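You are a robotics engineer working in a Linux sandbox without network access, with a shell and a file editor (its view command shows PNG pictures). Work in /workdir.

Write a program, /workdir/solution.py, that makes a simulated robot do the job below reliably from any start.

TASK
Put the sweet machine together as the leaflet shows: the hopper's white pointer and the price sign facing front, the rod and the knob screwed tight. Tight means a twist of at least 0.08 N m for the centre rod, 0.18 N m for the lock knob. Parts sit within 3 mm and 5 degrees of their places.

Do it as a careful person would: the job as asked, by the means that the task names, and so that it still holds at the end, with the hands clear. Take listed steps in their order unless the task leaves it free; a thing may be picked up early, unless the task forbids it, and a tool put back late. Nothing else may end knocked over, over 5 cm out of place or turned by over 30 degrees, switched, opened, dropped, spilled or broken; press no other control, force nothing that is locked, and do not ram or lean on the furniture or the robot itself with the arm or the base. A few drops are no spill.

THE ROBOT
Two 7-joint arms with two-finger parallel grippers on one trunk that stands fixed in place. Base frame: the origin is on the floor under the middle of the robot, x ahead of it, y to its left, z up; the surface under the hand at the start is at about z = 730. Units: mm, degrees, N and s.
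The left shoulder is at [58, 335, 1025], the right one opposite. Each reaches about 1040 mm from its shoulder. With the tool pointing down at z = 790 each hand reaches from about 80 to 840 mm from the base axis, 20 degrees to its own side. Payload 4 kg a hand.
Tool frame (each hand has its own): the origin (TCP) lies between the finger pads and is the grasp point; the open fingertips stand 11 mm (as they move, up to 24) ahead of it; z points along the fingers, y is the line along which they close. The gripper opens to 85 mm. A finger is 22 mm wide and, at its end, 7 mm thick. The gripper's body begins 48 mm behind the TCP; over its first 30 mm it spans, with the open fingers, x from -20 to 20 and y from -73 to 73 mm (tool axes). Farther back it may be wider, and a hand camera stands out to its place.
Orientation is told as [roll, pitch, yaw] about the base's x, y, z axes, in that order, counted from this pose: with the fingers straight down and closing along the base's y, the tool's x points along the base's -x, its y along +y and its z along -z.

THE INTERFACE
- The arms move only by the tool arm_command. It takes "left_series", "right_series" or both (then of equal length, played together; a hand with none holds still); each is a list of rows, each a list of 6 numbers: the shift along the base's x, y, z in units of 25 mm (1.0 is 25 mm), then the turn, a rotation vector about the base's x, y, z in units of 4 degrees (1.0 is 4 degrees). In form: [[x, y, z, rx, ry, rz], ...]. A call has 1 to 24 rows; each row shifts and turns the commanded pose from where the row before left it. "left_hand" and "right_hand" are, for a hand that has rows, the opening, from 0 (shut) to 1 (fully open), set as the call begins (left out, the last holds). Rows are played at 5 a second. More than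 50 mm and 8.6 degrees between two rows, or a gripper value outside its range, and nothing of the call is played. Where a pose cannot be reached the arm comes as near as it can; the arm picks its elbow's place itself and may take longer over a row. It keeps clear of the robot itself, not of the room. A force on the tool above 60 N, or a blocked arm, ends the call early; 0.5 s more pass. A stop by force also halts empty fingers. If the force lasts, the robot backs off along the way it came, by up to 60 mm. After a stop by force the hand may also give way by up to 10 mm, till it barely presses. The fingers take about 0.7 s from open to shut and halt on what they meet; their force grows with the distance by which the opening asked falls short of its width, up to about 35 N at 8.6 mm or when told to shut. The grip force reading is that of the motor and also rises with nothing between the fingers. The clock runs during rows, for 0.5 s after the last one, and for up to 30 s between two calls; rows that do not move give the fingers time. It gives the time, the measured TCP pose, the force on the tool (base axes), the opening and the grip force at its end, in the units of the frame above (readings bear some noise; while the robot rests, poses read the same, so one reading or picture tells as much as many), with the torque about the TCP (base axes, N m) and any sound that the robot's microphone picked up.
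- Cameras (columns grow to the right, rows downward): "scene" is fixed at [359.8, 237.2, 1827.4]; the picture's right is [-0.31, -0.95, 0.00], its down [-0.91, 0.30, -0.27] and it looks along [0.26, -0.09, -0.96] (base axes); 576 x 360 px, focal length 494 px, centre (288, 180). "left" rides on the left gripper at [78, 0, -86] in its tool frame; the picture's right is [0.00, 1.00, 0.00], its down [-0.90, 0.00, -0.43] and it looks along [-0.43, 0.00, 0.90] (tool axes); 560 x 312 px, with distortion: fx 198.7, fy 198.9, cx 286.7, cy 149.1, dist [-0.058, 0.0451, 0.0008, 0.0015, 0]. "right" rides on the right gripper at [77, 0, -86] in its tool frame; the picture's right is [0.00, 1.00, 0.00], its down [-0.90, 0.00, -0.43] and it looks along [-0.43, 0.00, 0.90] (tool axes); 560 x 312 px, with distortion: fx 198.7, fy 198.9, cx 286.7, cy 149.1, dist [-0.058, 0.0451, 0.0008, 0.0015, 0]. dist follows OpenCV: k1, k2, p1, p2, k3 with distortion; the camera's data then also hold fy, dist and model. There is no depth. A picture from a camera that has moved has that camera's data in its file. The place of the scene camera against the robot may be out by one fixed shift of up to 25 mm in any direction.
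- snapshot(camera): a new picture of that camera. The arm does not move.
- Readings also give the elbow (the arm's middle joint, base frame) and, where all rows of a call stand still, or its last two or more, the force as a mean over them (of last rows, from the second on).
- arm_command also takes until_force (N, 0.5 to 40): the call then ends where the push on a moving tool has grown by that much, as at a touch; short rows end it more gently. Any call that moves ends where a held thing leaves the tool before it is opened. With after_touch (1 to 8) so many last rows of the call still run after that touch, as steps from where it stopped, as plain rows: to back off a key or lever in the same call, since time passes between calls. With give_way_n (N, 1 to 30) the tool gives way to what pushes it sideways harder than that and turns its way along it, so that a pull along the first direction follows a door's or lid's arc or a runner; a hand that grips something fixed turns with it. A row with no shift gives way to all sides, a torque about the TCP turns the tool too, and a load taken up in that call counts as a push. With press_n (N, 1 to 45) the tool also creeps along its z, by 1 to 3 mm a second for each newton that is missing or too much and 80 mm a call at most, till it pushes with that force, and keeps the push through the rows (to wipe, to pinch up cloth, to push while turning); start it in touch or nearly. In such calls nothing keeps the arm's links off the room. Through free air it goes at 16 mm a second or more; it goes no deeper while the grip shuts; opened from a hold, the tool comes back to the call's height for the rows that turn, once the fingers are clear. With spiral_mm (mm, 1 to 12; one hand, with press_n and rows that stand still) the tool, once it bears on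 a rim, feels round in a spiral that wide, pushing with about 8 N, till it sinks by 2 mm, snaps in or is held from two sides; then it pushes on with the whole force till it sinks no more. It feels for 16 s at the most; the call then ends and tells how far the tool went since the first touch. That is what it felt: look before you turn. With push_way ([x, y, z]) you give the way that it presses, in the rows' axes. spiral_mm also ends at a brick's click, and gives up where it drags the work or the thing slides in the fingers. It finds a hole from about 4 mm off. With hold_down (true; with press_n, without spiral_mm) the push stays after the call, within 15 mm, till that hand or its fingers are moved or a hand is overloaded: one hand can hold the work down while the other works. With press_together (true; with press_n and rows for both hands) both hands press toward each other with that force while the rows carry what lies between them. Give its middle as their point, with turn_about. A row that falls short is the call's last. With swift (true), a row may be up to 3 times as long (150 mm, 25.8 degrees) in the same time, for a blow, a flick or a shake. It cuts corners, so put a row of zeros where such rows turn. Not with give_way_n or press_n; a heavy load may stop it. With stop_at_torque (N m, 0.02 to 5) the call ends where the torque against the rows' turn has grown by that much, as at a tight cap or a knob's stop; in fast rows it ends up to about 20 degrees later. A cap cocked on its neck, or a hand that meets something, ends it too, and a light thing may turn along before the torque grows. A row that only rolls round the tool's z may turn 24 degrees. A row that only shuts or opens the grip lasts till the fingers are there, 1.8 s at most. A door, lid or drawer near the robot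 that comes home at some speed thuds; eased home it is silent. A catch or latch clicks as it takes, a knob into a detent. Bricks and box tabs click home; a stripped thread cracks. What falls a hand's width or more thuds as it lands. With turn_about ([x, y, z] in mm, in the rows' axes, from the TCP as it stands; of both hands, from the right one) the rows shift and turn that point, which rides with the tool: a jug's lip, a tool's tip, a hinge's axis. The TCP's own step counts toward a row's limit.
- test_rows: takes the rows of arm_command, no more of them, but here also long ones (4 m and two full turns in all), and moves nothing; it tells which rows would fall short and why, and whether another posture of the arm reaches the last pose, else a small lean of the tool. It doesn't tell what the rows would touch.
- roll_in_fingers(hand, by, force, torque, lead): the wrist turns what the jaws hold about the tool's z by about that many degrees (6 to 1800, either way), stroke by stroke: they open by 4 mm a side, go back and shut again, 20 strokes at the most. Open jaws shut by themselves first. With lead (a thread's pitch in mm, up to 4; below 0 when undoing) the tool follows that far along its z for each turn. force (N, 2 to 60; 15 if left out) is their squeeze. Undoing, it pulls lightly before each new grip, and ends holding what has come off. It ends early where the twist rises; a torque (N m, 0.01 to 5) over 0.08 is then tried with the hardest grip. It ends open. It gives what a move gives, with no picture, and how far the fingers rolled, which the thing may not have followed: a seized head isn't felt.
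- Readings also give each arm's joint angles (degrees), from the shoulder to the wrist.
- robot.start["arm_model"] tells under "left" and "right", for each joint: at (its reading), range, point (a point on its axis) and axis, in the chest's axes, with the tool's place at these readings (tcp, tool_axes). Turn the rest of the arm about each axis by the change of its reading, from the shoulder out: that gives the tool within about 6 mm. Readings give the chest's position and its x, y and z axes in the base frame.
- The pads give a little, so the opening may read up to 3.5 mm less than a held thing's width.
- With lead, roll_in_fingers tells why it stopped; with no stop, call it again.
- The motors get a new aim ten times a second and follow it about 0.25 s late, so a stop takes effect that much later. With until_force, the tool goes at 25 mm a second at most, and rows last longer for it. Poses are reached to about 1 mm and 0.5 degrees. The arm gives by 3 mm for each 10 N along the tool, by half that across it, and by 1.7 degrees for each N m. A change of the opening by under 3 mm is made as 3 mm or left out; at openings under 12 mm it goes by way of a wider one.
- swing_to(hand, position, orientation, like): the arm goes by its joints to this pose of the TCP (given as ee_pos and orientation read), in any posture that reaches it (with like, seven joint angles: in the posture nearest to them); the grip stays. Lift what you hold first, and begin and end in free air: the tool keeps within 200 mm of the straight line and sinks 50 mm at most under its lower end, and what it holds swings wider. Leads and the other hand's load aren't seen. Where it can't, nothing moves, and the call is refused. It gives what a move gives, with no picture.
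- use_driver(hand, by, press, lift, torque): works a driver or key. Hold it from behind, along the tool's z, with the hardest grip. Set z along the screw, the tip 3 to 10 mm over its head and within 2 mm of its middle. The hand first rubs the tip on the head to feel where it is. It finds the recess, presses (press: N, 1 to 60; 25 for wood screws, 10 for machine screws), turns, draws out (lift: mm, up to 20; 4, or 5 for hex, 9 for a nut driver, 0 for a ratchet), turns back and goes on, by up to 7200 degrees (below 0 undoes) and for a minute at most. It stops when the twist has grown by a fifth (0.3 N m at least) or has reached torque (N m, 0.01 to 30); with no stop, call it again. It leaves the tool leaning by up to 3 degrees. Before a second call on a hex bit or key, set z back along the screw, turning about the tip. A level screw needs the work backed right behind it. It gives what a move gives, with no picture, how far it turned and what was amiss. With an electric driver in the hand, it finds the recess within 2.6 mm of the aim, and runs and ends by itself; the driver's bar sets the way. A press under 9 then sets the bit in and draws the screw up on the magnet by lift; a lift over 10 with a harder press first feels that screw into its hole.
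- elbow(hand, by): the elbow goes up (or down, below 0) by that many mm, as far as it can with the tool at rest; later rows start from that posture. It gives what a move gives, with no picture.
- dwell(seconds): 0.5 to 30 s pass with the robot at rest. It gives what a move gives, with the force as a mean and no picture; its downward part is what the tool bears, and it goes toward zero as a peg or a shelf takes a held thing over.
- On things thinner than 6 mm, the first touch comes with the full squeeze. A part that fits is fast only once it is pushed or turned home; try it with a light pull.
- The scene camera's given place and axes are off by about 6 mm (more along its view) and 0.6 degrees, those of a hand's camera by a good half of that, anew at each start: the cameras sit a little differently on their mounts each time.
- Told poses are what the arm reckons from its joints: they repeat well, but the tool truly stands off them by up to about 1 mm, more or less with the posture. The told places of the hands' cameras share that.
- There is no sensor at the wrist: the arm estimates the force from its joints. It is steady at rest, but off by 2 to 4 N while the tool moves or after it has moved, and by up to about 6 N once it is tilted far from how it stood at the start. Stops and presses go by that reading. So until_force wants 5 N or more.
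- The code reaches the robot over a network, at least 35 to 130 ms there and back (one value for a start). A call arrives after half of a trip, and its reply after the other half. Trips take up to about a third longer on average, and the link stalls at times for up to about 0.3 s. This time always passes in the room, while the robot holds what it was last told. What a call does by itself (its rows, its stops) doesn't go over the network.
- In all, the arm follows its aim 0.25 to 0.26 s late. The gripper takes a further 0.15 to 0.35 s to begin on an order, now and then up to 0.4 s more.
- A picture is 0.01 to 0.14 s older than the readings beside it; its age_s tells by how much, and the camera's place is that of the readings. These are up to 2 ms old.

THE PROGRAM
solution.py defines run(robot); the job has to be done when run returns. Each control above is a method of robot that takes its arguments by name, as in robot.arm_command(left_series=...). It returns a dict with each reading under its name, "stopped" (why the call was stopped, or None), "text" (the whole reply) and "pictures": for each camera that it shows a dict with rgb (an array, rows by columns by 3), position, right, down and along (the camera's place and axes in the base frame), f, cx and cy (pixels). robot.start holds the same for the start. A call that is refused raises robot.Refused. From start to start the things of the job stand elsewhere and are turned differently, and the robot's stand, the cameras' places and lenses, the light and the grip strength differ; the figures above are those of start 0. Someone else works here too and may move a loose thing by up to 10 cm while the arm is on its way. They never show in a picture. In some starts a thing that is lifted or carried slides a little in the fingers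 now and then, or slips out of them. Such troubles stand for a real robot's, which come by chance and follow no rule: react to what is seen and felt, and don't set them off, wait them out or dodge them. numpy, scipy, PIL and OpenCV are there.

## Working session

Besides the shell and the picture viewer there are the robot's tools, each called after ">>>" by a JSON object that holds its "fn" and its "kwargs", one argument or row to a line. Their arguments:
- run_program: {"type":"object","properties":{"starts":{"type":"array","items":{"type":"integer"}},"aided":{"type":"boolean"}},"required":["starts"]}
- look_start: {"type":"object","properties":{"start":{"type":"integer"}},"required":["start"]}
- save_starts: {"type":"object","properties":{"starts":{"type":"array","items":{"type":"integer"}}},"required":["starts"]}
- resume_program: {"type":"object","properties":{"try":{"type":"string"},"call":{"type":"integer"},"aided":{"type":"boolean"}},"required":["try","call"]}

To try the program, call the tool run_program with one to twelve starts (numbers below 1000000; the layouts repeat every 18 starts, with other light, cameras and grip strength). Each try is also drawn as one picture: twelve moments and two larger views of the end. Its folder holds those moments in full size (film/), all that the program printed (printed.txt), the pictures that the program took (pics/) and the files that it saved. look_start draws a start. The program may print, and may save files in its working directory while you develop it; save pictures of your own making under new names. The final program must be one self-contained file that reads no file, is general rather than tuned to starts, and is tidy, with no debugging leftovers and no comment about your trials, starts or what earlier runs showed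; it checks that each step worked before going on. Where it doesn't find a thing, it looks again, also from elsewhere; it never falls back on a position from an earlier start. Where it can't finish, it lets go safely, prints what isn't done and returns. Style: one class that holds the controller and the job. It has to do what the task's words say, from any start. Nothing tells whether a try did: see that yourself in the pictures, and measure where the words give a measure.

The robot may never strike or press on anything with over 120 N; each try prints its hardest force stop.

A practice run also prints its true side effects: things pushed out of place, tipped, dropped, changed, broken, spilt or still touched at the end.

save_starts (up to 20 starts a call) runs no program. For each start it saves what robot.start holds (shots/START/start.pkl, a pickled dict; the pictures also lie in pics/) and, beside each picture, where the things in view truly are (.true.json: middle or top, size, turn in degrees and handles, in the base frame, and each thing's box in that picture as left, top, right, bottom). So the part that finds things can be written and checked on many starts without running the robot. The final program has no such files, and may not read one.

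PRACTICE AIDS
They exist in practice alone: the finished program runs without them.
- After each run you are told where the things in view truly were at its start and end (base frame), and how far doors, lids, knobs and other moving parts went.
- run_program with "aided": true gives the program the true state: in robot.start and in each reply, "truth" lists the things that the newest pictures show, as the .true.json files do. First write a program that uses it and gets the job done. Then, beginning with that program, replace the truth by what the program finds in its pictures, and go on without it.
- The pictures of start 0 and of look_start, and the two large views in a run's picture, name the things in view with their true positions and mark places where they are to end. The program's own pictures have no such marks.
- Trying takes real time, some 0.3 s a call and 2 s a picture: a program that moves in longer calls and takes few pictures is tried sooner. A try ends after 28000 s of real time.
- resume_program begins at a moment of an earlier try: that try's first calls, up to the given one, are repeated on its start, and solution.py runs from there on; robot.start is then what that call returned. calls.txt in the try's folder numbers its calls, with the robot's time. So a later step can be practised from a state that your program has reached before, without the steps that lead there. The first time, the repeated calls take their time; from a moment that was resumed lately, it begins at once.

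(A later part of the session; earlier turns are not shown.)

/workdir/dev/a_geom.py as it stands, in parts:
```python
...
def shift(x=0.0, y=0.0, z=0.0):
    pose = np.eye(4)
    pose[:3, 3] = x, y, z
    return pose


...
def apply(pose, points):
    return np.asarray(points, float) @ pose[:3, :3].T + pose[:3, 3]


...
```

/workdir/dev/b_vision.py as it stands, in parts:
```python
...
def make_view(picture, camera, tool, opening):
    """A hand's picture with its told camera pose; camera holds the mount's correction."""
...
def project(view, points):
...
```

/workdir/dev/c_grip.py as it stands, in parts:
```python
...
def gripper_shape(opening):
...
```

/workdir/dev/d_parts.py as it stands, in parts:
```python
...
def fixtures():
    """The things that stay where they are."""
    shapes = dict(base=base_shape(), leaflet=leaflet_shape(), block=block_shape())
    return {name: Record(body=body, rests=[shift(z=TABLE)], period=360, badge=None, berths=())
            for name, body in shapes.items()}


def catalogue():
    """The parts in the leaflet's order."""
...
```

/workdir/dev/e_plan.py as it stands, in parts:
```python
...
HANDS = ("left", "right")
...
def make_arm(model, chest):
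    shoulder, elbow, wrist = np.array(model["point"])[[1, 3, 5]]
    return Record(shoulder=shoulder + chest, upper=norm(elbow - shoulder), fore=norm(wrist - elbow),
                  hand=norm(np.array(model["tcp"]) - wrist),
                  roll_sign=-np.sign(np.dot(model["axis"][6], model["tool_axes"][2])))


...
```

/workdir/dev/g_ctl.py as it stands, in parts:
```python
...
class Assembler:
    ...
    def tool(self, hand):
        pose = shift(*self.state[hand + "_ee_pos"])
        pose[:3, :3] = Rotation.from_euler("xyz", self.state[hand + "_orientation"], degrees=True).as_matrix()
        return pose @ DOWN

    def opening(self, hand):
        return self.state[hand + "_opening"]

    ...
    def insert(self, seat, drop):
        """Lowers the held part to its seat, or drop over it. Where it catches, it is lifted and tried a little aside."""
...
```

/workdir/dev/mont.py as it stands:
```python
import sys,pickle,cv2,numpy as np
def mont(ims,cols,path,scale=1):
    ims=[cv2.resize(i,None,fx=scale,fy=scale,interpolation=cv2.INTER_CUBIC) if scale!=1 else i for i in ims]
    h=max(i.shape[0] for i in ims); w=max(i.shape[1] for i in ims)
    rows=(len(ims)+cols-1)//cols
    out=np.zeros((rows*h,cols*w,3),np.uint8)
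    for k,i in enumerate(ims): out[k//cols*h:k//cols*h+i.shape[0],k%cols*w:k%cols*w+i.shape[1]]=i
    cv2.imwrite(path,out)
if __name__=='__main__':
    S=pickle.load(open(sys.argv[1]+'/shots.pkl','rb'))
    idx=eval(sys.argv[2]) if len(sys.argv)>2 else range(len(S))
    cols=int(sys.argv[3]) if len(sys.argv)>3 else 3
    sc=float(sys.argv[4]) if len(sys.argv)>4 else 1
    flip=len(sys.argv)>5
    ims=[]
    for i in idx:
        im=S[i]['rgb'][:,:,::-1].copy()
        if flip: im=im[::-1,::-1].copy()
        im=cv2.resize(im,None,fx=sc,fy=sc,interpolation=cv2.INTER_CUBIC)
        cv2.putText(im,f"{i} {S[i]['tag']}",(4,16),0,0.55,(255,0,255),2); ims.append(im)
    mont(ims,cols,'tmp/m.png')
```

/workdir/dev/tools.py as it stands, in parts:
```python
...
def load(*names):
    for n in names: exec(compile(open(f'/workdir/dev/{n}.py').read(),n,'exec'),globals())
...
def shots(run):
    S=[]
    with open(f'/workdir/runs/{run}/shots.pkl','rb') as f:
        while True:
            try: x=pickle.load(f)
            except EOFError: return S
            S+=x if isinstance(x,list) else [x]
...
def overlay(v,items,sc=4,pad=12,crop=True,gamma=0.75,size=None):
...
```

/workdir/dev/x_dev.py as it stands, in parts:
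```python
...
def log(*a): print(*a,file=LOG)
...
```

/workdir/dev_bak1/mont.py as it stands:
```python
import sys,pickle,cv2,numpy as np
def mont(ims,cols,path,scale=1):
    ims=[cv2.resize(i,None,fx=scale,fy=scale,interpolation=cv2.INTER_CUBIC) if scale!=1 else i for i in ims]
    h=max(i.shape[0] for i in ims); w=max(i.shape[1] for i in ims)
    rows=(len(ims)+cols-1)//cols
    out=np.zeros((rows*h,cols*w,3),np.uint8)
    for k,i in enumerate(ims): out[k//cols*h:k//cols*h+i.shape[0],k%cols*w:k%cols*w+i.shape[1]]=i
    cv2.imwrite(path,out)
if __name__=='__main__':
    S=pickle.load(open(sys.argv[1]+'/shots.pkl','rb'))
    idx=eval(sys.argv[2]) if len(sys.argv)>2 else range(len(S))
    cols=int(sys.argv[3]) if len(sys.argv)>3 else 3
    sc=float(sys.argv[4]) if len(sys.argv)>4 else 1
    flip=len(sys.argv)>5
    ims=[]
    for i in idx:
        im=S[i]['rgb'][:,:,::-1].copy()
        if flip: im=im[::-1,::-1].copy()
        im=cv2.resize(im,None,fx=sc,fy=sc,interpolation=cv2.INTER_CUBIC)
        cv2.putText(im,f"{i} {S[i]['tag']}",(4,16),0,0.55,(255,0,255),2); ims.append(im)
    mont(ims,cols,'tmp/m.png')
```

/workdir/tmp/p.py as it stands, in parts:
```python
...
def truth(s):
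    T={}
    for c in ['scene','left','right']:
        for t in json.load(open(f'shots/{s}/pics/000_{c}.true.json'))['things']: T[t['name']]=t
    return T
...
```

```bash
cd /workdir; cat > tmp/l.sh <<'E'
#!/bin/bash
# usage: l.sh run from-pattern nlines [all]
f=runs/$1/log.txt; n=$(grep -n -m1 -E "$2" $f | cut -d: -f1)
if [ -z "$4" ]; then tail -n +$n $f | grep -v "^   #" | grep -v -E "refine|badge|CONFIRM" ; else tail -n +$n $f; fi | head -$3 | sed -E 's/, /,/g; s/ dyaw -?0//; s/ tilt [01]\/0//; s/<run_path>.Trouble//' | cut -c1-${W:-200}
E
chmod +x tmp/l.sh; grep -h -E "RESULT (dosing|stirrer)" runs/01[56]*/log.txt | awk '{print $2, $(NF-9),$(NF-8),$(NF-7),$(NF-6)}' | sort | tr '\n' ';' | cut -c1-1500; echo; grep -h -E "(MEASURE|CHECK) (dosing|stirrer)" runs/017*/log.txt | sed -E 's/step.*TRUE/TRUE/'; tmp/l.sh 017_start4 "PLAN globe" 70 | grep -v PIC
```

```text
dosing ] yaw -113 tilt;dosing ] yaw -121 tilt;dosing ] yaw 0 tilt;dosing ] yaw 0 tilt;dosing ] yaw 1 tilt;dosing ] yaw 115 tilt;dosing ] yaw 119 tilt;dosing ] yaw 119 tilt;stirrer: ] yaw -6 tilt;stirrer: ] yaw -7 tilt;stirrer: ] yaw 0 tilt;stirrer: ] yaw 0 tilt;stirrer: ] yaw 0 tilt;stirrer: ] yaw 0 tilt;stirrer: ] yaw 0 tilt;stirrer: ] yaw 1 tilt;

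  MEASURE dosing wheel 0.79 TRUE off [1.5, -0.7, 64.8] yaw 0 tilt 0
  MEASURE dosing wheel 0.77 TRUE off [1.5, -0.7, -0.2] yaw 0 tilt 0
CHECK dosing wheel True TRUE off [1.5, -0.7, -0.2] yaw 0 tilt 0
  MEASURE stirrer 0.72 TRUE off [0.6, 0.5, 43.0] yaw -91 tilt 1
  MEASURE stirrer 0.77 TRUE off [1.5, -0.7, 0.0] yaw -91 tilt 0
CHECK stirrer True TRUE off [1.5, -0.7, 0.0] yaw -91 tilt 0
  MEASURE dosing wheel 0.75 TRUE off [-0.5, -1.3, 64.8] yaw 118 tilt 1
  MEASURE dosing wheel 0.85 TRUE off [-0.5, -1.3, -0.2] yaw 116 tilt 0
CHECK dosing wheel True TRUE off [-0.5, -1.3, -0.2] yaw 116 tilt 0
  MEASURE stirrer 0.77 TRUE off [-1.4, -0.3, 43.0] yaw -180 tilt 1
  MEASURE stirrer 0.79 TRUE off [-0.5, -1.3, 0.0] yaw 179 tilt 0
CHECK stirrer True TRUE off [-0.5, -1.3, 0.0] yaw 179 tilt 0
  MEASURE dosing wheel 0.70 TRUE off [-1.1, -0.6, 63.8] yaw -120 tilt 1
  MEASURE dosing wheel 0.82 TRUE off [-0.1, -0.5, -0.2] yaw -112 tilt 0
CHECK dosing wheel False TRUE off [-0.1, -0.5, -0.2] yaw -112 tilt 0
  MEASURE dosing wheel 0.76 TRUE off [-0.2, 0.5, 64.8] yaw -121 tilt 1
  MEASURE dosing wheel 0.82 TRUE off [-0.1, -0.5, -0.2] yaw -128 tilt 0
CHECK dosing wheel False TRUE off [-0.1, -0.5, -0.2] yaw -128 tilt 0
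  MEASURE dosing wheel 0.69 TRUE off [-0.1, -0.5, 65.8] yaw -127 tilt 1
  MEASURE dosing wheel 0.83 TRUE off [-0.1, -0.5, -0.2] yaw -126 tilt 0
CHECK dosing wheel True TRUE off [-0.1, -0.5, -0.2] yaw -126 tilt 0
  MEASURE stirrer 0.76 TRUE off [-2.1, -0.6, 43.0] yaw 0 tilt 1
  MEASURE stirrer 0.75 TRUE off [1.0, -1.4, 0.0] yaw 5 tilt 0
CHECK stirrer True TRUE off [1.0, -1.4, 0.0] yaw 5 tilt 0
PLAN globe left legs 1 drop 0 call 700
  MACHINE 0.47 err [-0.6,0.6,0.3]
  MEASURE globe 0.37 step [-0.9,0.5,2.6,1.9,1.0,0.8] err [0.0,0.8,-1.4] tilt 2/2 | seen off [2.6,1.1,141.6,2.0,1.1,15.2] TRUE off [-0.2,0.5,142.9] yaw 84 tilt 2
  LOWER globe left 10.9 tried [0.5,0.3,10.9,-0.1,-0.2,15.2] F [-0.2,0.1,-0.3]
  LOWER globe left 11.2 tried [0.1,0.0,11.2,0.3,-0.3,14.8] F [-1.0,-0.9,-1.2]
  LOWER globe left -0.9 tried [1.7,1.4,-0.9,0.2,0.2,15.3] F [-1.8,1.5,2.4]
  MACHINE 0.43 err [-0.1,0.3,0.2]
  MACHINE 0.59 err [-0.3,0.2,0.4]
  MEASURE globe 0.48 step [1.3,-0.4,-0.2,0.2,-0.1,0.0] err [0.0,0.2,-0.2] | seen off [1.2,-0.4,-0.1,0.2,-0.0,14.7] TRUE off [-0.1,-0.5,-0.1] yaw 85 tilt 0
CHECK globe True TRUE off [-0.1,-0.5,-0.1] yaw 85 tilt 0
PLAN small ring right legs 1 drop 7.0 call 754
  MACHINE 0.52 err [-0.3,-0.9,0.2]
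  MEASURE small ring 0.84 step [1.7,0.0,-0.9,-0.2,-0.5,0.3] err [0.1,-1.6,-0.0] tilt 0/1 | seen off [0.0,0.7,61.2,-0.3,0.8,-29.4] TRUE off [-3.2,0.3,61.0] yaw -41 tilt 1
  LOWER small ring left 9.6 tried [0.3,-0.2,9.7,0.1,-0.1,-30.0] F [0.0,-0.9,-0.8]
  MACHINE 0.55 err [-0.2,-0.9,0.2]
  MACHINE 0.60 err [-0.5,-0.7,0.3]
  MEASURE small ring 0.76 step [0.0,-0.0,5.5,3.7,-4.6,-0.0] err [0.3,-0.3,-0.7] tilt 7/9 | seen off [0.2,-0.0,5.5,2.4,-5.4,-30.2] TRUE off [-1.1,-0.6,6.0] yaw -42 tilt 9
CHECK small ring False TRUE off [-1.1,-0.6,6.0] yaw -42 tilt 9
TROUBLE : it does not sit right
PLAN small ring right legs 1 drop 7.000000000000001 call 793
  MACHINE 0.54 err [-0.5,-1.0,-0.1]
  MEASURE small ring 0.79 step [1.0,0.1,-0.8,-1.0,-0.5,0.1] err [0.3,-1.4,-0.7] tilt 1/1 | seen off [0.8,0.3,61.9,-0.7,-0.9,-120.1] TRUE off [-2.1,-0.6,62.0] yaw -131 tilt 1
  LOWER small ring left 10.6 tried [0.3,0.0,10.6,0.3,-0.2,-120.1] F [0.2,-0.8,-0.6]
  LOWER small ring left 9.9 tried [0.9,-0.1,9.6,0.1,-0.6,-119.9] F [-2.0,-0.7,0.2]
  LOWER small ring left 9.9 tried [-0.1,-1.0,9.8,0.2,-0.3,-120.2] F [-0.2,-1.5,-0.3]
  LOWER small ring left 11.4 tried [-0.5,0.8,11.5,-0.3,0.2,-119.8] F [0.1,-1.4,0.1]
  LOWER small ring left 10.7 tried [0.7,1.2,10.9,-0.1,0.3,-120.3] F [-2.3,-0.2,3.4]
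  LOWER small ring left 8.8 tried [0.1,-0.6,9.0,0.2,0.3,-120.3] F [-0.5,-1.0,1.6]
  MACHINE 0.55 err [-0.2,-0.8,0.3]
  MACHINE 0.57 err [-0.3,-0.9,0.6]
  MEASURE small ring 0.50 step [0.7,-0.3,2.3,-4.0,-0.3,-0.0] err [0.7,-0.7,-6.3] tilt 3/11 | seen off [-0.5,-0.8,1.9,-2.7,4.0,-119.8] TRUE off [-2.0,-1.6,8.0] yaw -132 tilt 11
CHECK small ring True TRUE off [-2.0,-1.6,8.0] yaw -132 tilt 11
PLAN domed lid right legs 1 drop 0 call 863
  MACHINE 0.35 err [-1.5,-0.1,0.5]
  MEASURE domed lid 0.77 step [0.0,0.1,0.4,-0.3,-0.7,-0.0] err [1.2,-0.6,-1.6] tilt 2/2 | seen off [2.2,1.4,52.4,0.8,-0.5,-135.4] TRUE off [-1.0,-1.6,54.0] yaw 127 tilt 2
  LOWER domed lid left 30.0 tried [-0.1,-0.2,30.0,0.1,0.0,-134.8] F [-0.2,-0.5,-1.0]
  LOWER domed lid left 10.0 tried [1.8,0.9,10.0,-0.0,-0.1,-135.3] F [0.1,-1.3,-0.8]
  LOWER domed lid left -1.5 tried [1.5,3.3,-1.5,-0.2,0.4,-136.0] F [-0.1,-0.6,1.7]
  MACHINE 0.42 err [2.0,-2.3,0.4] dyaw 1
  MACHINE 0.56 err [-0.4,-0.7,0.5]
  MEASURE domed lid 0.69 step [-3.4,-0.9,0.4,-0.1,-0.5,0.0] err [0.8,-0.0,0.5] | seen off [0.3,0.1,0.5,-0.6,-0.1,-136.2] TRUE off [-0.2,0.5,0.0] yaw 127 tilt 0
CHECK domed lid True TRUE off [-0.2,0.5,0.0] yaw 127 tilt 0
PLAN lock knob right legs 1 drop 0 call 908
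  MACHINE 0.50 err [1.8,-2.4,-0.3] dyaw 2
  MEASURE lock knob 0.80 step [-1.2,0.3,1.2,-0.5,1.5,-0.0] err [0.9,-0.2,-1.9] tilt 1/1 | seen off [0.1,0.3,24.1,1.3,-2.0,164.8] TRUE off [-1.2,0.4,25.3] yaw -128 tilt 1
  LOWER lock knob left 9.9 tried [3.4,4.3,9.8,0.4,0.3,165.3] F [0.1,-0.6,-1.6]
  LOWER lock knob left 9.6 tried [-0.1,-0.2,9.6,0.1,-0.4,165.3] F [-0.9,-0.8,-0.8]
```

```bash
cd /workdir; tmp/l.sh 017_start0 "PLAN coin plate" 400 all | grep -v -E "refine|CONFIRM" | grep -B7 -A3 -m1 TROUBLE; echo; tmp/l.sh 017_start0 "TROUBLE" 400 | grep -E "PLAN|MEASURE|LOWER|TROUBLE|CHECK" | sed -E 's/ F \[.*//' | head -62
```

```text
   #318 t=584.5 r arm_c n=16  -> [500.1,-214.8,1043.4] F[-0.3,-0.4,0.0] M[-0.07,-0.26,0.16] o=84.7 q=[4,9,-7,99,-6,53,91]  
   #319 t=587.9 r arm_c n=15  -> [564.6,39.6,1028.7] F[-0.6,-0.1,1.7] M[-0.18,-0.15,0.11] o=84.7 q=[23,25,-22,89,27,35,145]  {'right hand out of reach,approached as far as the arm can': 'row 14 (row 1
   #320 t=588.8 r elbow n=0 {'hand': 'right','by': 200} -> [564.6,39.1,1029.1] F[-0.7,0.0,1.6] M[-0.19,-0.15,0.1] o=84.7 q=[23,25,-22,89,27,35,145]  {'right hand out of reach,approached as far as the 
   #321 t=589.6 r arm_c n=3  -> [564.6,39.1,1029.0] F[-0.6,-0.1,1.6] M[-0.2,-0.13,0.1] o=84.7 q=[23,25,-22,89,27,35,145]  {'right hand out of reach,approached as far as the arm can': 'row 1 (row 1: th
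   #322 t=590.5 r elbow n=0 {'hand': 'right','by': 200} -> [564.6,39.1,1029.0] F[-0.7,-0.2,1.7] M[-0.19,-0.14,0.11] o=84.7 q=[23,25,-22,89,27,35,145]  {'right hand out of reach,approached as far as th
   #323 t=591.3 r arm_c n=3  -> [564.6,39.1,1029.0] F[-0.8,-0.2,1.6] M[-0.17,-0.15,0.12] o=84.7 q=[23,25,-22,89,27,35,145]  {'right hand out of reach,approached as far as the arm can': 'row 1 (row 1: 
   #324 t=592.2 r elbow n=0 {'hand': 'right','by': 200} -> [564.6,39.1,1029.0] F[-0.7,-0.2,1.7] M[-0.19,-0.14,0.12] o=84.7 q=[23,25,-22,89,27,35,145]  {'right hand out of reach,approached as far as th
TROUBLE : the right hand does not get there
   #325 t=596.1 r arm_c n=16  -> [487.5,-258.9,1045.3] F[0.4,1.1,0.5] M[-0.32,0.03,0.06] o=84.7 q=[1,8,-3,100,-7,57,79]  
   #326 t=599.7 r arm_c n=15  -> [420.6,-519.2,1058.5] F[0.2,0.4,1.4] M[-0.14,0.11,0.03] o=84.7 q=[-9,13,23,89,-6,78,7]  
   #328 t=602.0 l arm_c n=3 {'until_force': 12} -> [693.4,115.9,889.8] F[-1.1,0.9,-1.7] M[-0.12,0.01,-0.12] o=64.9 q=[29,68,33,21,-17,99,-113]  

TROUBLE : the right hand does not get there
  LOWER coin plate left 0.8 tried [258.0,195.0,-46.1,52.5,-25.8,-46.8]
PLAN coin plate right legs 1 drop 21.499999999999996 call 340
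  MEASURE coin plate 0.69 step [-0.2,-0.2,1.7,-0.2,-2.3,0.1] err [-0.0,-1.1,-1.9] tilt 3/1 | seen off [-0.0,1.2,58.7,2.3,0.2,0.0] TRUE off [0.6,-0.9,60.0] yaw 0 tilt 1
  LOWER coin plate left 44.4 tried [-0.4,-0.1,44.4,-0.1,0.2,0.1]
  LOWER coin plate left 44.6 tried [0.6,0.5,44.6,0.0,-0.1,-0.3]
  LOWER coin plate left 44.9 tried [0.5,0.1,44.9,-0.0,-0.1,0.2]
  LOWER coin plate left 44.5 tried [-0.0,-0.6,44.5,0.1,0.3,-1.0]
  LOWER coin plate left 44.8 tried [-0.4,-1.0,44.8,-0.3,0.1,0.5]
  LOWER coin plate left 44.7 tried [-1.5,1.0,44.7,0.1,0.2,-0.5]
  MEASURE coin plate 0.71 step [1.1,-0.0,-1.2,-0.1,-0.3,0.3] err [0.3,-1.0,0.2] tilt 1/3 | seen off [-1.3,0.6,48.6,0.4,0.0,-0.3] TRUE off [-0.4,-0.8,48.0] yaw -1 tilt 3
  LOWER coin plate left 46.0 tried [-1.2,0.5,46.1,-0.1,0.2,0.9]
  LOWER coin plate left 46.1 tried [-0.2,0.5,46.1,0.1,-0.1,1.8]
  LOWER coin plate left 44.5 tried [-0.5,2.2,44.5,0.3,-0.0,-1.2]
  LOWER coin plate left 45.4 tried [-0.1,1.4,45.4,0.1,-0.1,-1.3]
  LOWER coin plate left 45.8 tried [0.7,0.5,45.7,0.3,0.4,0.0]
  LOWER coin plate left 46.2 tried [0.5,-0.7,46.2,-0.3,-0.0,0.0]
  MEASURE coin plate 0.69 step [-0.4,-0.1,0.6,-0.0,0.0,0.0] err [-0.0,-1.0,-0.2] dyaw -1 tilt 0/3 | seen off [0.6,-0.2,48.4,-0.3,-0.1,-0.2] TRUE off [1.5,-2.0,48.0] yaw 0 tilt 3
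  LOWER coin plate left 45.3 tried [-1.6,0.4,45.3,-0.3,0.2,-0.8]
  LOWER coin plate left 45.5 tried [-1.5,1.5,45.5,-0.2,-0.0,0.6]
  LOWER coin plate left 45.6 tried [-1.6,0.7,45.6,0.1,-0.0,-1.1]
  LOWER coin plate left 45.2 tried [-1.0,1.3,45.2,-0.0,0.2,0.4]
  LOWER coin plate left 45.5 tried [-0.9,0.1,45.5,-0.2,0.0,-1.6]
  LOWER coin plate left 45.5 tried [0.2,0.0,45.5,0.1,-0.0,1.4]
  MEASURE coin plate 0.70 step [-0.1,0.1,-0.4,0.1,0.1,-0.0] err [0.3,-1.3,-0.0] tilt 0/3 | seen off [0.5,-0.1,48.3,-0.0,-0.1,1.3] TRUE off [1.5,-2.0,48.0] yaw 1 tilt 3
  LOWER coin plate left 45.2 tried [0.5,0.2,45.2,0.2,0.3,-1.7]
  LOWER coin plate left 44.9 tried [0.2,2.4,44.9,0.3,-0.1,0.6]
  LOWER coin plate left 45.4 tried [-0.7,1.8,45.4,0.2,0.0,0.6]
  LOWER coin plate left 45.3 tried [-2.3,-0.6,45.4,-0.2,0.2,-0.8]
  LOWER coin plate left 45.4 tried [0.8,-0.1,45.5,-0.2,0.3,1.0]
  LOWER coin plate left 45.3 tried [0.2,0.6,45.3,0.1,0.2,-1.3]
  MEASURE coin plate 0.69 step [0.4,0.1,-0.0,0.0,-0.1,0.0] err [0.4,-1.0,-0.1] tilt 1/2 | seen off [0.5,-0.2,48.5,0.1,0.0,-1.2] TRUE off [1.5,-2.0,48.0] yaw -1 tilt 2
  LOWER coin plate left 46.0 tried [0.3,-0.6,46.0,-0.1,-0.1,-0.7]
  LOWER coin plate left 45.9 tried [-1.3,-1.0,45.9,-0.1,0.3,-0.2]
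  LOWER coin plate left 45.8 tried [1.3,0.5,45.8,0.4,0.0,-0.7]
  LOWER coin plate left 45.6 tried [0.2,1.4,45.6,-0.3,0.3,1.0]
  LOWER coin plate left 45.7 tried [-1.2,-0.1,45.7,0.2,0.1,1.5]
  LOWER coin plate left 45.7 tried [-0.3,-0.7,45.7,-0.3,0.3,1.6]
  MEASURE coin plate 0.70 step [-0.1,0.0,0.1,0.1,-0.1,0.2] err [0.8,-0.9,-0.3] dyaw -1 tilt 0/3 | seen off [0.0,-0.4,48.2,-0.2,0.0,1.4] TRUE off [1.5,-2.0,48.0] yaw 2 tilt 3
  LOWER coin plate left 45.6 tried [0.7,-0.7,45.6,-0.1,0.0,-0.1]
  LOWER coin plate left 45.5 tried [-0.8,1.0,45.5,-0.1,0.0,-0.6]
  LOWER coin plate left 45.5 tried [-0.4,-1.2,45.4,0.4,0.1,-0.5]
  LOWER coin plate left 45.5 tried [-0.2,-1.0,45.4,0.3,0.0,0.9]
  LOWER coin plate left 45.7 tried [1.5,0.7,45.7,-0.0,-0.2,1.0]
  LOWER coin plate left 45.5 tried [0.6,0.1,45.5,-0.1,-0.0,-0.9]
TROUBLE : it does not go in
  LOWER coin plate left 0.1 tried [255.8,195.8,-48.5,49.8,-23.5,-47.1]
PLAN coin plate right legs 1 drop 21.5 call 644
  MEASURE coin plate 0.65 step [-0.7,-0.0,0.9,-0.1,1.7,-0.8] err [0.1,0.6,-0.6] | seen off [-0.3,-0.6,59.9,-1.6,0.7,0.6] TRUE off [0.6,-0.9,60.0] yaw 0 tilt 0
  LOWER coin plate left 21.2 tried [-0.6,0.5,21.2,-0.1,-0.0,0.0]
  MEASURE coin plate 0.73 step [0.7,1.5,2.0,4.5,0.4,-0.1] err [-0.4,-1.1,1.4] tilt 5/1 | seen off [0.7,1.6,1.8,4.5,0.4,-0.1] TRUE off [0.7,0.1,0.0] yaw 0 tilt 1
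CHECK coin plate True TRUE off [0.7,0.1,0.0] yaw 0 tilt 1
PLAN hopper left legs 1 drop 0 call 681
  MEASURE hopper 0.69 step [-0.1,-0.1,-1.5,-1.1,1.0,0.1] err [0.2,-0.2,1.2] tilt 2/2 | seen off [-1.1,0.9,78.7,-0.4,1.4,-1.0] TRUE off [1.6,-0.8,77.6] yaw -1 tilt 2
  LOWER hopper left 2.7 tried [-0.4,0.2,2.9,-0.0,0.4,-0.0]
  MEASURE hopper 0.76 step [0.3,-0.2,0.3,-1.0,-0.7,-0.2] err [-1.0,0.1,0.9] | seen off [0.5,-0.3,0.3,-1.0,-0.7,-0.2] TRUE off [1.6,-0.8,-0.4] yaw 0 tilt 0
CHECK hopper True TRUE off [1.6,-0.8,-0.4] yaw 0 tilt 0
PLAN dosing wheel right legs 1 drop 0 call 718
  MEASURE dosing wheel 0.79 step [1.1,0.1,-0.1,0.4,-0.6,-0.4] err [0.1,0.2,-0.2] dyaw 1 | seen off [-0.3,0.1,65.0,0.5,-0.7,-118.8] TRUE off [1.5,-0.7,64.8] yaw 0 tilt 0
  LOWER dosing wheel left -0.5 tried [-0.4,-0.4,-0.5,-0.2,-0.3,-119.8]
  MEASURE dosing wheel 0.77 step [0.0,-0.2,-0.5,0.7,0.1,0.1] err [0.2,-0.3,-0.7] dyaw -1 | seen off [0.3,-0.3,-0.4,0.5,-0.7,-120.2] TRUE off [1.5,-0.7,-0.2] yaw 0 tilt 0
CHECK dosing wheel True TRUE off [1.5,-0.7,-0.2] yaw 0 tilt 0
```

```bash
cd /workdir; export OMP_NUM_THREADS=1; cat >> dev/tools.py <<'E'
def full(): load('b2_search','c_grip','d_parts','e_plan','g_ctl')
_cat=[]
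def revive(s):
    """an Assembler and the view of a shot"""
    if not _cat: _cat.append(catalogue()); _cat.append(fixtures()|_cat[0]); _cat.append(pickle.load(open('/workdir/shots/0/start.pkl','rb'))['arm_model'])
    a=Assembler.__new__(Assembler); a.parts,a.things=_cat[:2]; a.state=s['state']; a.poses=dict(s['poses']); a.seated=dict(s['seated']); a.missing={}
    a.held=s['held'] and Record(**s['held']); a.cameras={h:Record(error=e) for h,e in s['cams'].items()}
    a.arms={h:make_arm(_cat[2][h],a.state['chest position']) for h in HANDS}; a.aims={h:a.tool(h) for h in HANDS}
    v=make_view(s,a.cameras[s['cam']],a.tool(s['cam']),a.opening(s['cam'])); v.rgb=s['rgb']; v.truth={t['name']:t for t in s['truth'] or []}; v.tag=s['tag']
    return a,v
def label(im,t): cv2.putText(im,t,(3,12),0,0.45,(0,255,255),1); return im
E
grep -m1 "#319" runs/017_start0/log.txt | cut -c170-; grep PIC runs/017_start0/log.txt | grep "coin plate" | grep -E "measure|check"
cat > tmp/v.py <<'E'
import sys; sys.path.insert(0,'dev'); import tools; tools.full(); from tools import *
S=shots(sys.argv[1]); ims=[]
for i in eval(sys.argv[2]):
    a,v=revive(S[i]); h=a.held; b=a.parts[h.name].body; p=a.tool(h.hand)@h.offset
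    c=project(v,apply(p,b.middle)); r=int(sys.argv[3]) if len(sys.argv)>3 else 70
    for k in(0,1):
        items=[(b,p,[(gripper_shape(round(a.opening(h.hand))),a.tool(h.hand))]),(a.things['base'].body,a.poses['base'],[(b,p)])]
        im=overlay(v,items if k else [(b,shift(9999)@p,())],sc=3,crop=False); x,y=np.int32(np.clip(c*3,r*3,[1680-3*r,936-3*r]))
        ims.append(label(im[y-3*r:y+3*r,x-3*r:x+3*r].copy(),f'{i} {v.tag}'))
mont(ims,4,'tmp/m.png')
E
```

```text
ached as far as the arm can': 'row 14 (row 14: the arm would meet the other arm; short by 14.0 mm and 5.0 degrees)'}
  PIC 62 left measure_held<insert<put_in coin plate
  PIC 66 right measure_held<insert<put_in coin plate
  PIC 67 left look_from<measure_held<insert<put_in coin plate
  PIC 68 right measure_held<insert<put_in coin plate
  PIC 69 left look_from<measure_held<insert<put_in coin plate
  PIC 70 right measure_held<insert<put_in coin plate
  PIC 71 left look_from<measure_held<insert<put_in coin plate
  PIC 72 right measure_held<insert<put_in coin plate
  PIC 73 left look_from<measure_held<insert<put_in coin plate
  PIC 74 right measure_held<insert<put_in coin plate
  PIC 75 left look_from<measure_held<insert<put_in coin plate
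  PIC 76 right measure_held<insert<put_in coin plate
  PIC 77 left look_from<measure_held<insert<put_in coin plate
  PIC 81 right measure_held<insert<put_in coin plate
  PIC 82 left look_from<measure_held<insert<put_in coin plate
  PIC 83 right check<put_in coin plate
  PIC 84 right look_from<check<put_in coin plate
```

```bash
cd /workdir; export OMP_NUM_THREADS=1; python tmp/v.py 017_start0 "[66,67,70,71,81,82]" 65
```

```text
(no output)
```

View /workdir/tmp/m.png

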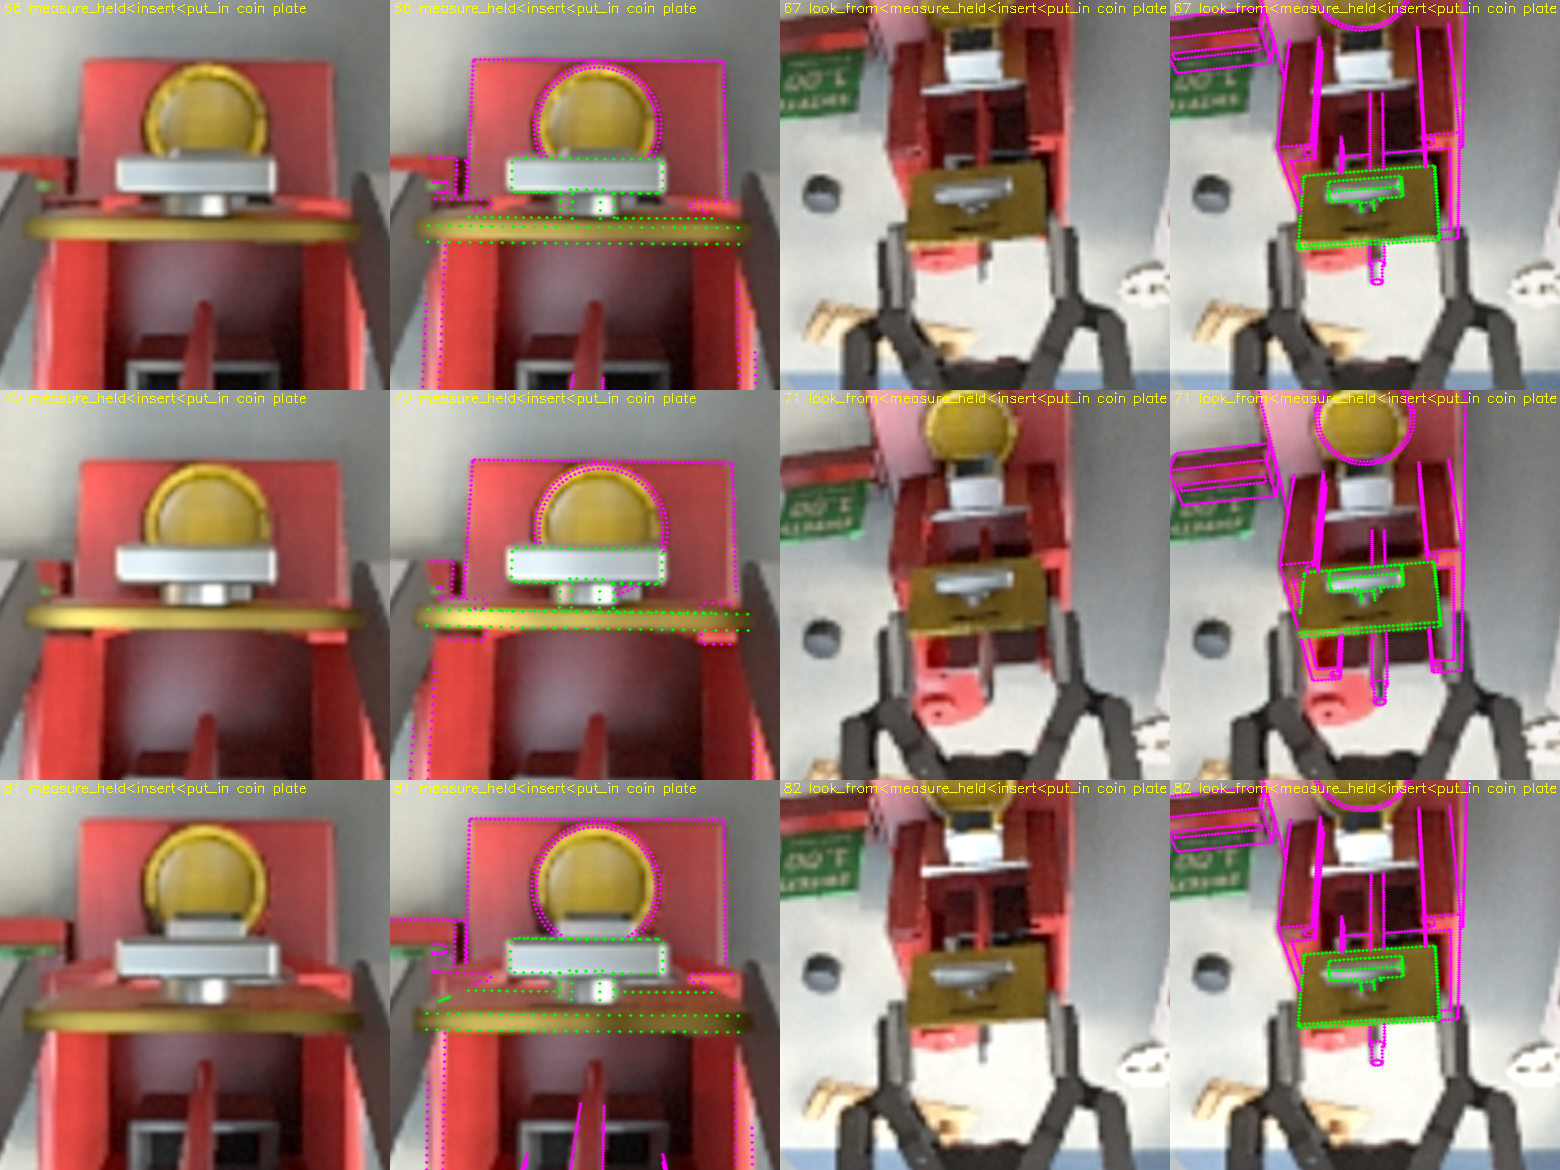

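```bash
cd /workdir; F='PLAN|MEASURE|LOWER|TROUBLE|CHECK|MACHINE|DECIDE'; tmp/l.sh 017_start0 "PLAN centre rod" 400 | grep -E "$F" | sed -E 's/ F \[.*//' | head -48; echo; tmp/l.sh 017_start2 "PLAN price" 400 | grep -E "$F" | sed -E 's/ F \[.*//' | head -12; tmp/l.sh 017_start2 "PLAN globe" 400 | grep -E "$F|PIC" | head -8; echo;  tmp/l.sh 017_start9 "PLAN price" 300 all | grep -B6 -m1 TROUBLE
```

```text
PLAN centre rod right legs 1 drop 0 call 822
  MACHINE 0.75 err [-1.0,0.2,-0.8] dyaw -1
  MACHINE 0.68 err [-3.2,-0.1,-0.2] dyaw -1
  MEASURE centre rod 0.57 step [0.0,0.2,-0.6,-0.8,1.9,-0.1] err [0.9,-0.7,-0.1] tilt 2/1 | seen off [1.0,0.2,25.6,2.3,0.4,134.8] TRUE off [3.4,-1.9,25.2] yaw 135 tilt 1
  LOWER centre rod left 10.0 tried [-1.5,4.8,9.9,0.0,-0.2,135.4]
  LOWER centre rod left 9.9 tried [0.0,0.3,9.9,0.0,-0.2,134.9]
  LOWER centre rod left 10.0 tried [-0.1,-1.4,10.0,0.0,0.4,135.3]
  LOWER centre rod left 9.8 tried [0.7,-0.1,9.8,0.0,-0.2,134.9]
  LOWER centre rod left 9.9 tried [-0.8,-0.2,9.9,0.1,-0.1,135.4]
  LOWER centre rod left 10.0 tried [-0.4,1.2,10.0,0.2,0.4,134.8]
  LOWER centre rod left 10.1 tried [0.6,1.2,10.1,0.1,-0.3,135.3]
  MACHINE 0.77 err [-0.9,0.1,-1.0]
  MACHINE 0.66 err [-3.2,-0.0,-0.3] dyaw -1
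  MEASURE centre rod 0.50 step [-0.3,0.1,0.1,-0.1,0.5,0.1] err [1.4,-0.9,-0.4] tilt 1/1 | seen off [0.8,1.2,12.4,0.6,0.0,135.1] TRUE off [3.5,-0.9,12.1] yaw 135 tilt 1
  LOWER centre rod left 10.0 tried [1.2,-0.6,10.0,-0.0,0.1,135.2]
  LOWER centre rod left 5.9 tried [-0.9,1.2,5.9,0.2,-0.2,134.8]
  MACHINE 0.73 err [-0.8,0.1,-1.2]
  MACHINE 0.70 err [-0.5,-0.1,-0.4]
  MEASURE centre rod 0.53 step [0.4,-0.1,-0.1,0.4,0.4,-0.2] err [0.4,-0.0,-0.9] | seen off [-0.1,0.4,0.1,-0.3,0.7,134.7] TRUE off [1.5,-0.7,0.1] yaw 135 tilt 0
CHECK centre rod True TRUE off [1.5,-0.7,0.1] yaw 135 tilt 0
PLAN globe left legs 1 drop 0 call 1133
  MACHINE 0.42 err [-2.3,0.5,-0.3]
  MEASURE globe 0.27 step [-1.1,-0.2,-5.8,-1.2,5.2,-0.3] err [1.0,-1.1,6.9] tilt 6/3 | seen off [-3.2,3.4,148.9,-2.0,6.5,-119.8] TRUE off [0.5,-0.5,141.9] yaw -112 tilt 3
TROUBLE : it does not lie in the fingers as it should
  LOWER globe left 2.6 tried [-42.7,-232.4,-112.5,2.1,3.1,175.4]
PLAN globe left legs 1 drop 0 call 1169
  MACHINE 0.42 err [-2.1,0.7,-0.4] dyaw -1
  MEASURE globe 0.26 step [-0.4,-0.3,-5.3,-1.4,4.6,-0.4] err [1.0,-1.1,6.6] tilt 5/3 | seen off [-2.1,4.3,148.6,-1.1,5.7,-119.9] TRUE off [1.6,0.3,141.9] yaw -112 tilt 3
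TROUBLE : it does not lie in the fingers as it should
  LOWER globe left 2.3 tried [-44.0,-232.0,-112.6,2.3,1.4,175.1]
PLAN globe left legs 1 drop 0 call 1204
  MACHINE 0.42 err [-2.1,0.5,-0.4]
  MEASURE globe 0.26 step [-1.3,-0.3,-5.2,-1.7,5.6,-0.4] err [0.2,-1.3,6.0] tilt 7/3 | seen off [-2.3,3.4,150.0,-2.0,7.3,-120.5] TRUE off [0.5,-0.5,143.9] yaw -113 tilt 3
TROUBLE : it does not lie in the fingers as it should
  LOWER globe left 2.9 tried [-48.1,-233.5,-111.9,2.8,2.2,174.7]
PLAN globe left legs 1 drop 0 call 1237
TROUBLE : it is not where it was
DECIDE globe True err [-0.7,-0.9,0.6]
PLAN globe left legs 1 drop 0 call 1266
  MACHINE 0.45 err [-2.1,0.3,-0.4]
  MEASURE globe 0.26 step [-1.4,-0.5,-4.3,-0.9,6.7,-0.3] err [-0.6,-1.8,4.7] tilt 7/4 | seen off [-2.3,3.8,147.7,6.1,3.4,45.0] TRUE off [-0.5,-0.4,142.9] yaw 50 tilt 4
TROUBLE : it does not lie in the fingers as it should
  LOWER globe left 4.7 tried [-18.5,-312.0,-109.8,2.6,-4.1,174.4]
PLAN globe left legs 1 drop 0 call 1300
  MACHINE 0.52 err [-2.0,0.5,-0.5]
  MEASURE globe 0.36 step [-1.1,0.1,-1.8,0.2,7.1,0.1] err [-0.2,-0.6,1.3] tilt 7/7 | seen off [-3.9,1.9,146.4,5.0,5.0,30.5] TRUE off [-1.6,-1.3,144.9] yaw 35 tilt 7
  LOWER globe left 14.5 tried [-0.7,0.5,14.5,0.2,-0.1,29.8]
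  LOWER globe left 14.6 tried [-1.9,0.5,14.6,0.1,-0.0,30.2]

PLAN price sign right legs 1 drop 0 call 207
  MACHINE 0.72 err [-0.1,1.4,-0.2]
  MACHINE 0.65 err [0.9,2.0,-0.4]
  MEASURE price sign 0.84 step [-0.8,0.2,-0.2,-0.2,1.2,-0.3] err [-0.1,0.5,-0.7] | seen off [0.6,-0.3,28.3,0.3,1.1,0.7] TRUE off [0.5,-1.4,29.0] yaw 0 tilt 0
  LOWER price sign left -0.2 tried [0.0,-0.2,-0.2,-0.4,0.1,0.4]
  MACHINE 0.72 err [-0.1,1.5,-0.1]
  MACHINE 0.66 err [-0.6,1.6,-0.2]
  MEASURE price sign 0.68 step [0.5,1.1,7.2,-2.9,1.1,0.6] err [-0.1,2.0,7.2] tilt 3/6 | seen off [0.5,1.0,7.0,-2.9,1.1,0.5] TRUE off [0.6,1.6,0.0] yaw 0 tilt 6
CHECK price sign False TRUE off [0.6,1.6,0.0] yaw 0 tilt 6
TROUBLE : it does not sit right
PLAN price sign left legs 1 drop 0 call 248
  MACHINE 0.74 err [0.0,2.2,-0.4]
PLAN globe left legs 1 drop 0 call 667
  PIC 100 left take<<module> globe
  PIC 101 left take<<module> globe
  PIC 102 left measure_held<insert<put_in globe
  MACHINE 0.29 err [0.7,1.3,0.2]
TROUBLE : the base is not where it was
  PIC 103 left put_down<get_clear globe
  LOWER globe left 0.7 tried [17.1,-199.8,-116.1,3.3,3.0,179.7] F [2.1,1.6,0.2]

   #248 t=455.2 r arm_c n=13 {'until_force': 8} -> [651.7,-291.3,806.4] F[1.1,-0.9,0.0] M[0.0,0.09,-0.07] o=23.3 q=[6,54,-4,66,14,63,56]  
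   #250 t=457.9 r arm_c n=1 {'right_hand': 0.0} -> [651.8,-290.7,807.3] F[0.7,-0.6,-0.7] M[0.18,0.01,-0.13] o=2.9 q=[6,54,-4,66,13,64,57]  
   #251 t=460.7 r arm_c n=11 {'until_force': 25} -> [652.2,-290.8,847.0] F[0.9,-1.1,-1.7] M[0.05,0.06,-0.08] o=2.9 q=[6,51,-4,64,13,68,58]  
   #252 t=461.5 r arm_c n=1  -> [652.2,-290.9,846.4] F[0.9,-1.2,-1.7] M[0.08,0.07,-0.07] o=2.9 q=[6,51,-4,64,13,68,58]  
   #253 t=464.6 r arm_c n=12  -> [632.8,-24.8,834.5] F[1.1,-0.4,-0.2] M[-0.15,0.13,0.14] o=2.9 q=[29,61,-8,44,16,79,56]  
  PIC 56 right measure_held<insert<put_in price sign
TROUBLE : no free way for the left hand
```

```bash
cd /workdir; export OMP_NUM_THREADS=1; cat > tmp/v2.py <<'E'
import sys; sys.path.insert(0,'dev'); import tools; tools.full(); from tools import *
ims=[]
for run,pat in(('017_start0','measure_held<insert<put_in globe'),('017_start4','look_from<check<put_in globe'),('017_start4','look_from<check<put_in domed lid')):
    s=[s for s in shots(run) if s['tag']==pat][0]; a,v=revive(s); b=a.parts['globe'].body
    p=a.tool(a.held.hand)@a.held.offset if a.held else shift(*v.truth['globe']['centre'])@shift(*-b.middle)
    c=project(v,apply(p,b.middle)); r=125
    for k in(0,1):
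        im=overlay(v,[(b,p if k else shift(9999)@p,())],sc=2,crop=False,gamma=1); x,y=np.int32(np.clip(c*2,r*2,[1120-2*r,624-2*r]))
        ims.append(label(im[y-2*r:y+2*r,x-2*r:x+2*r].copy(),f'{v.tag}'))
mont(ims[0::2]+ims[1::2],3,'tmp/m.png')
E
python tmp/v2.py
```

```text
(no output)
```

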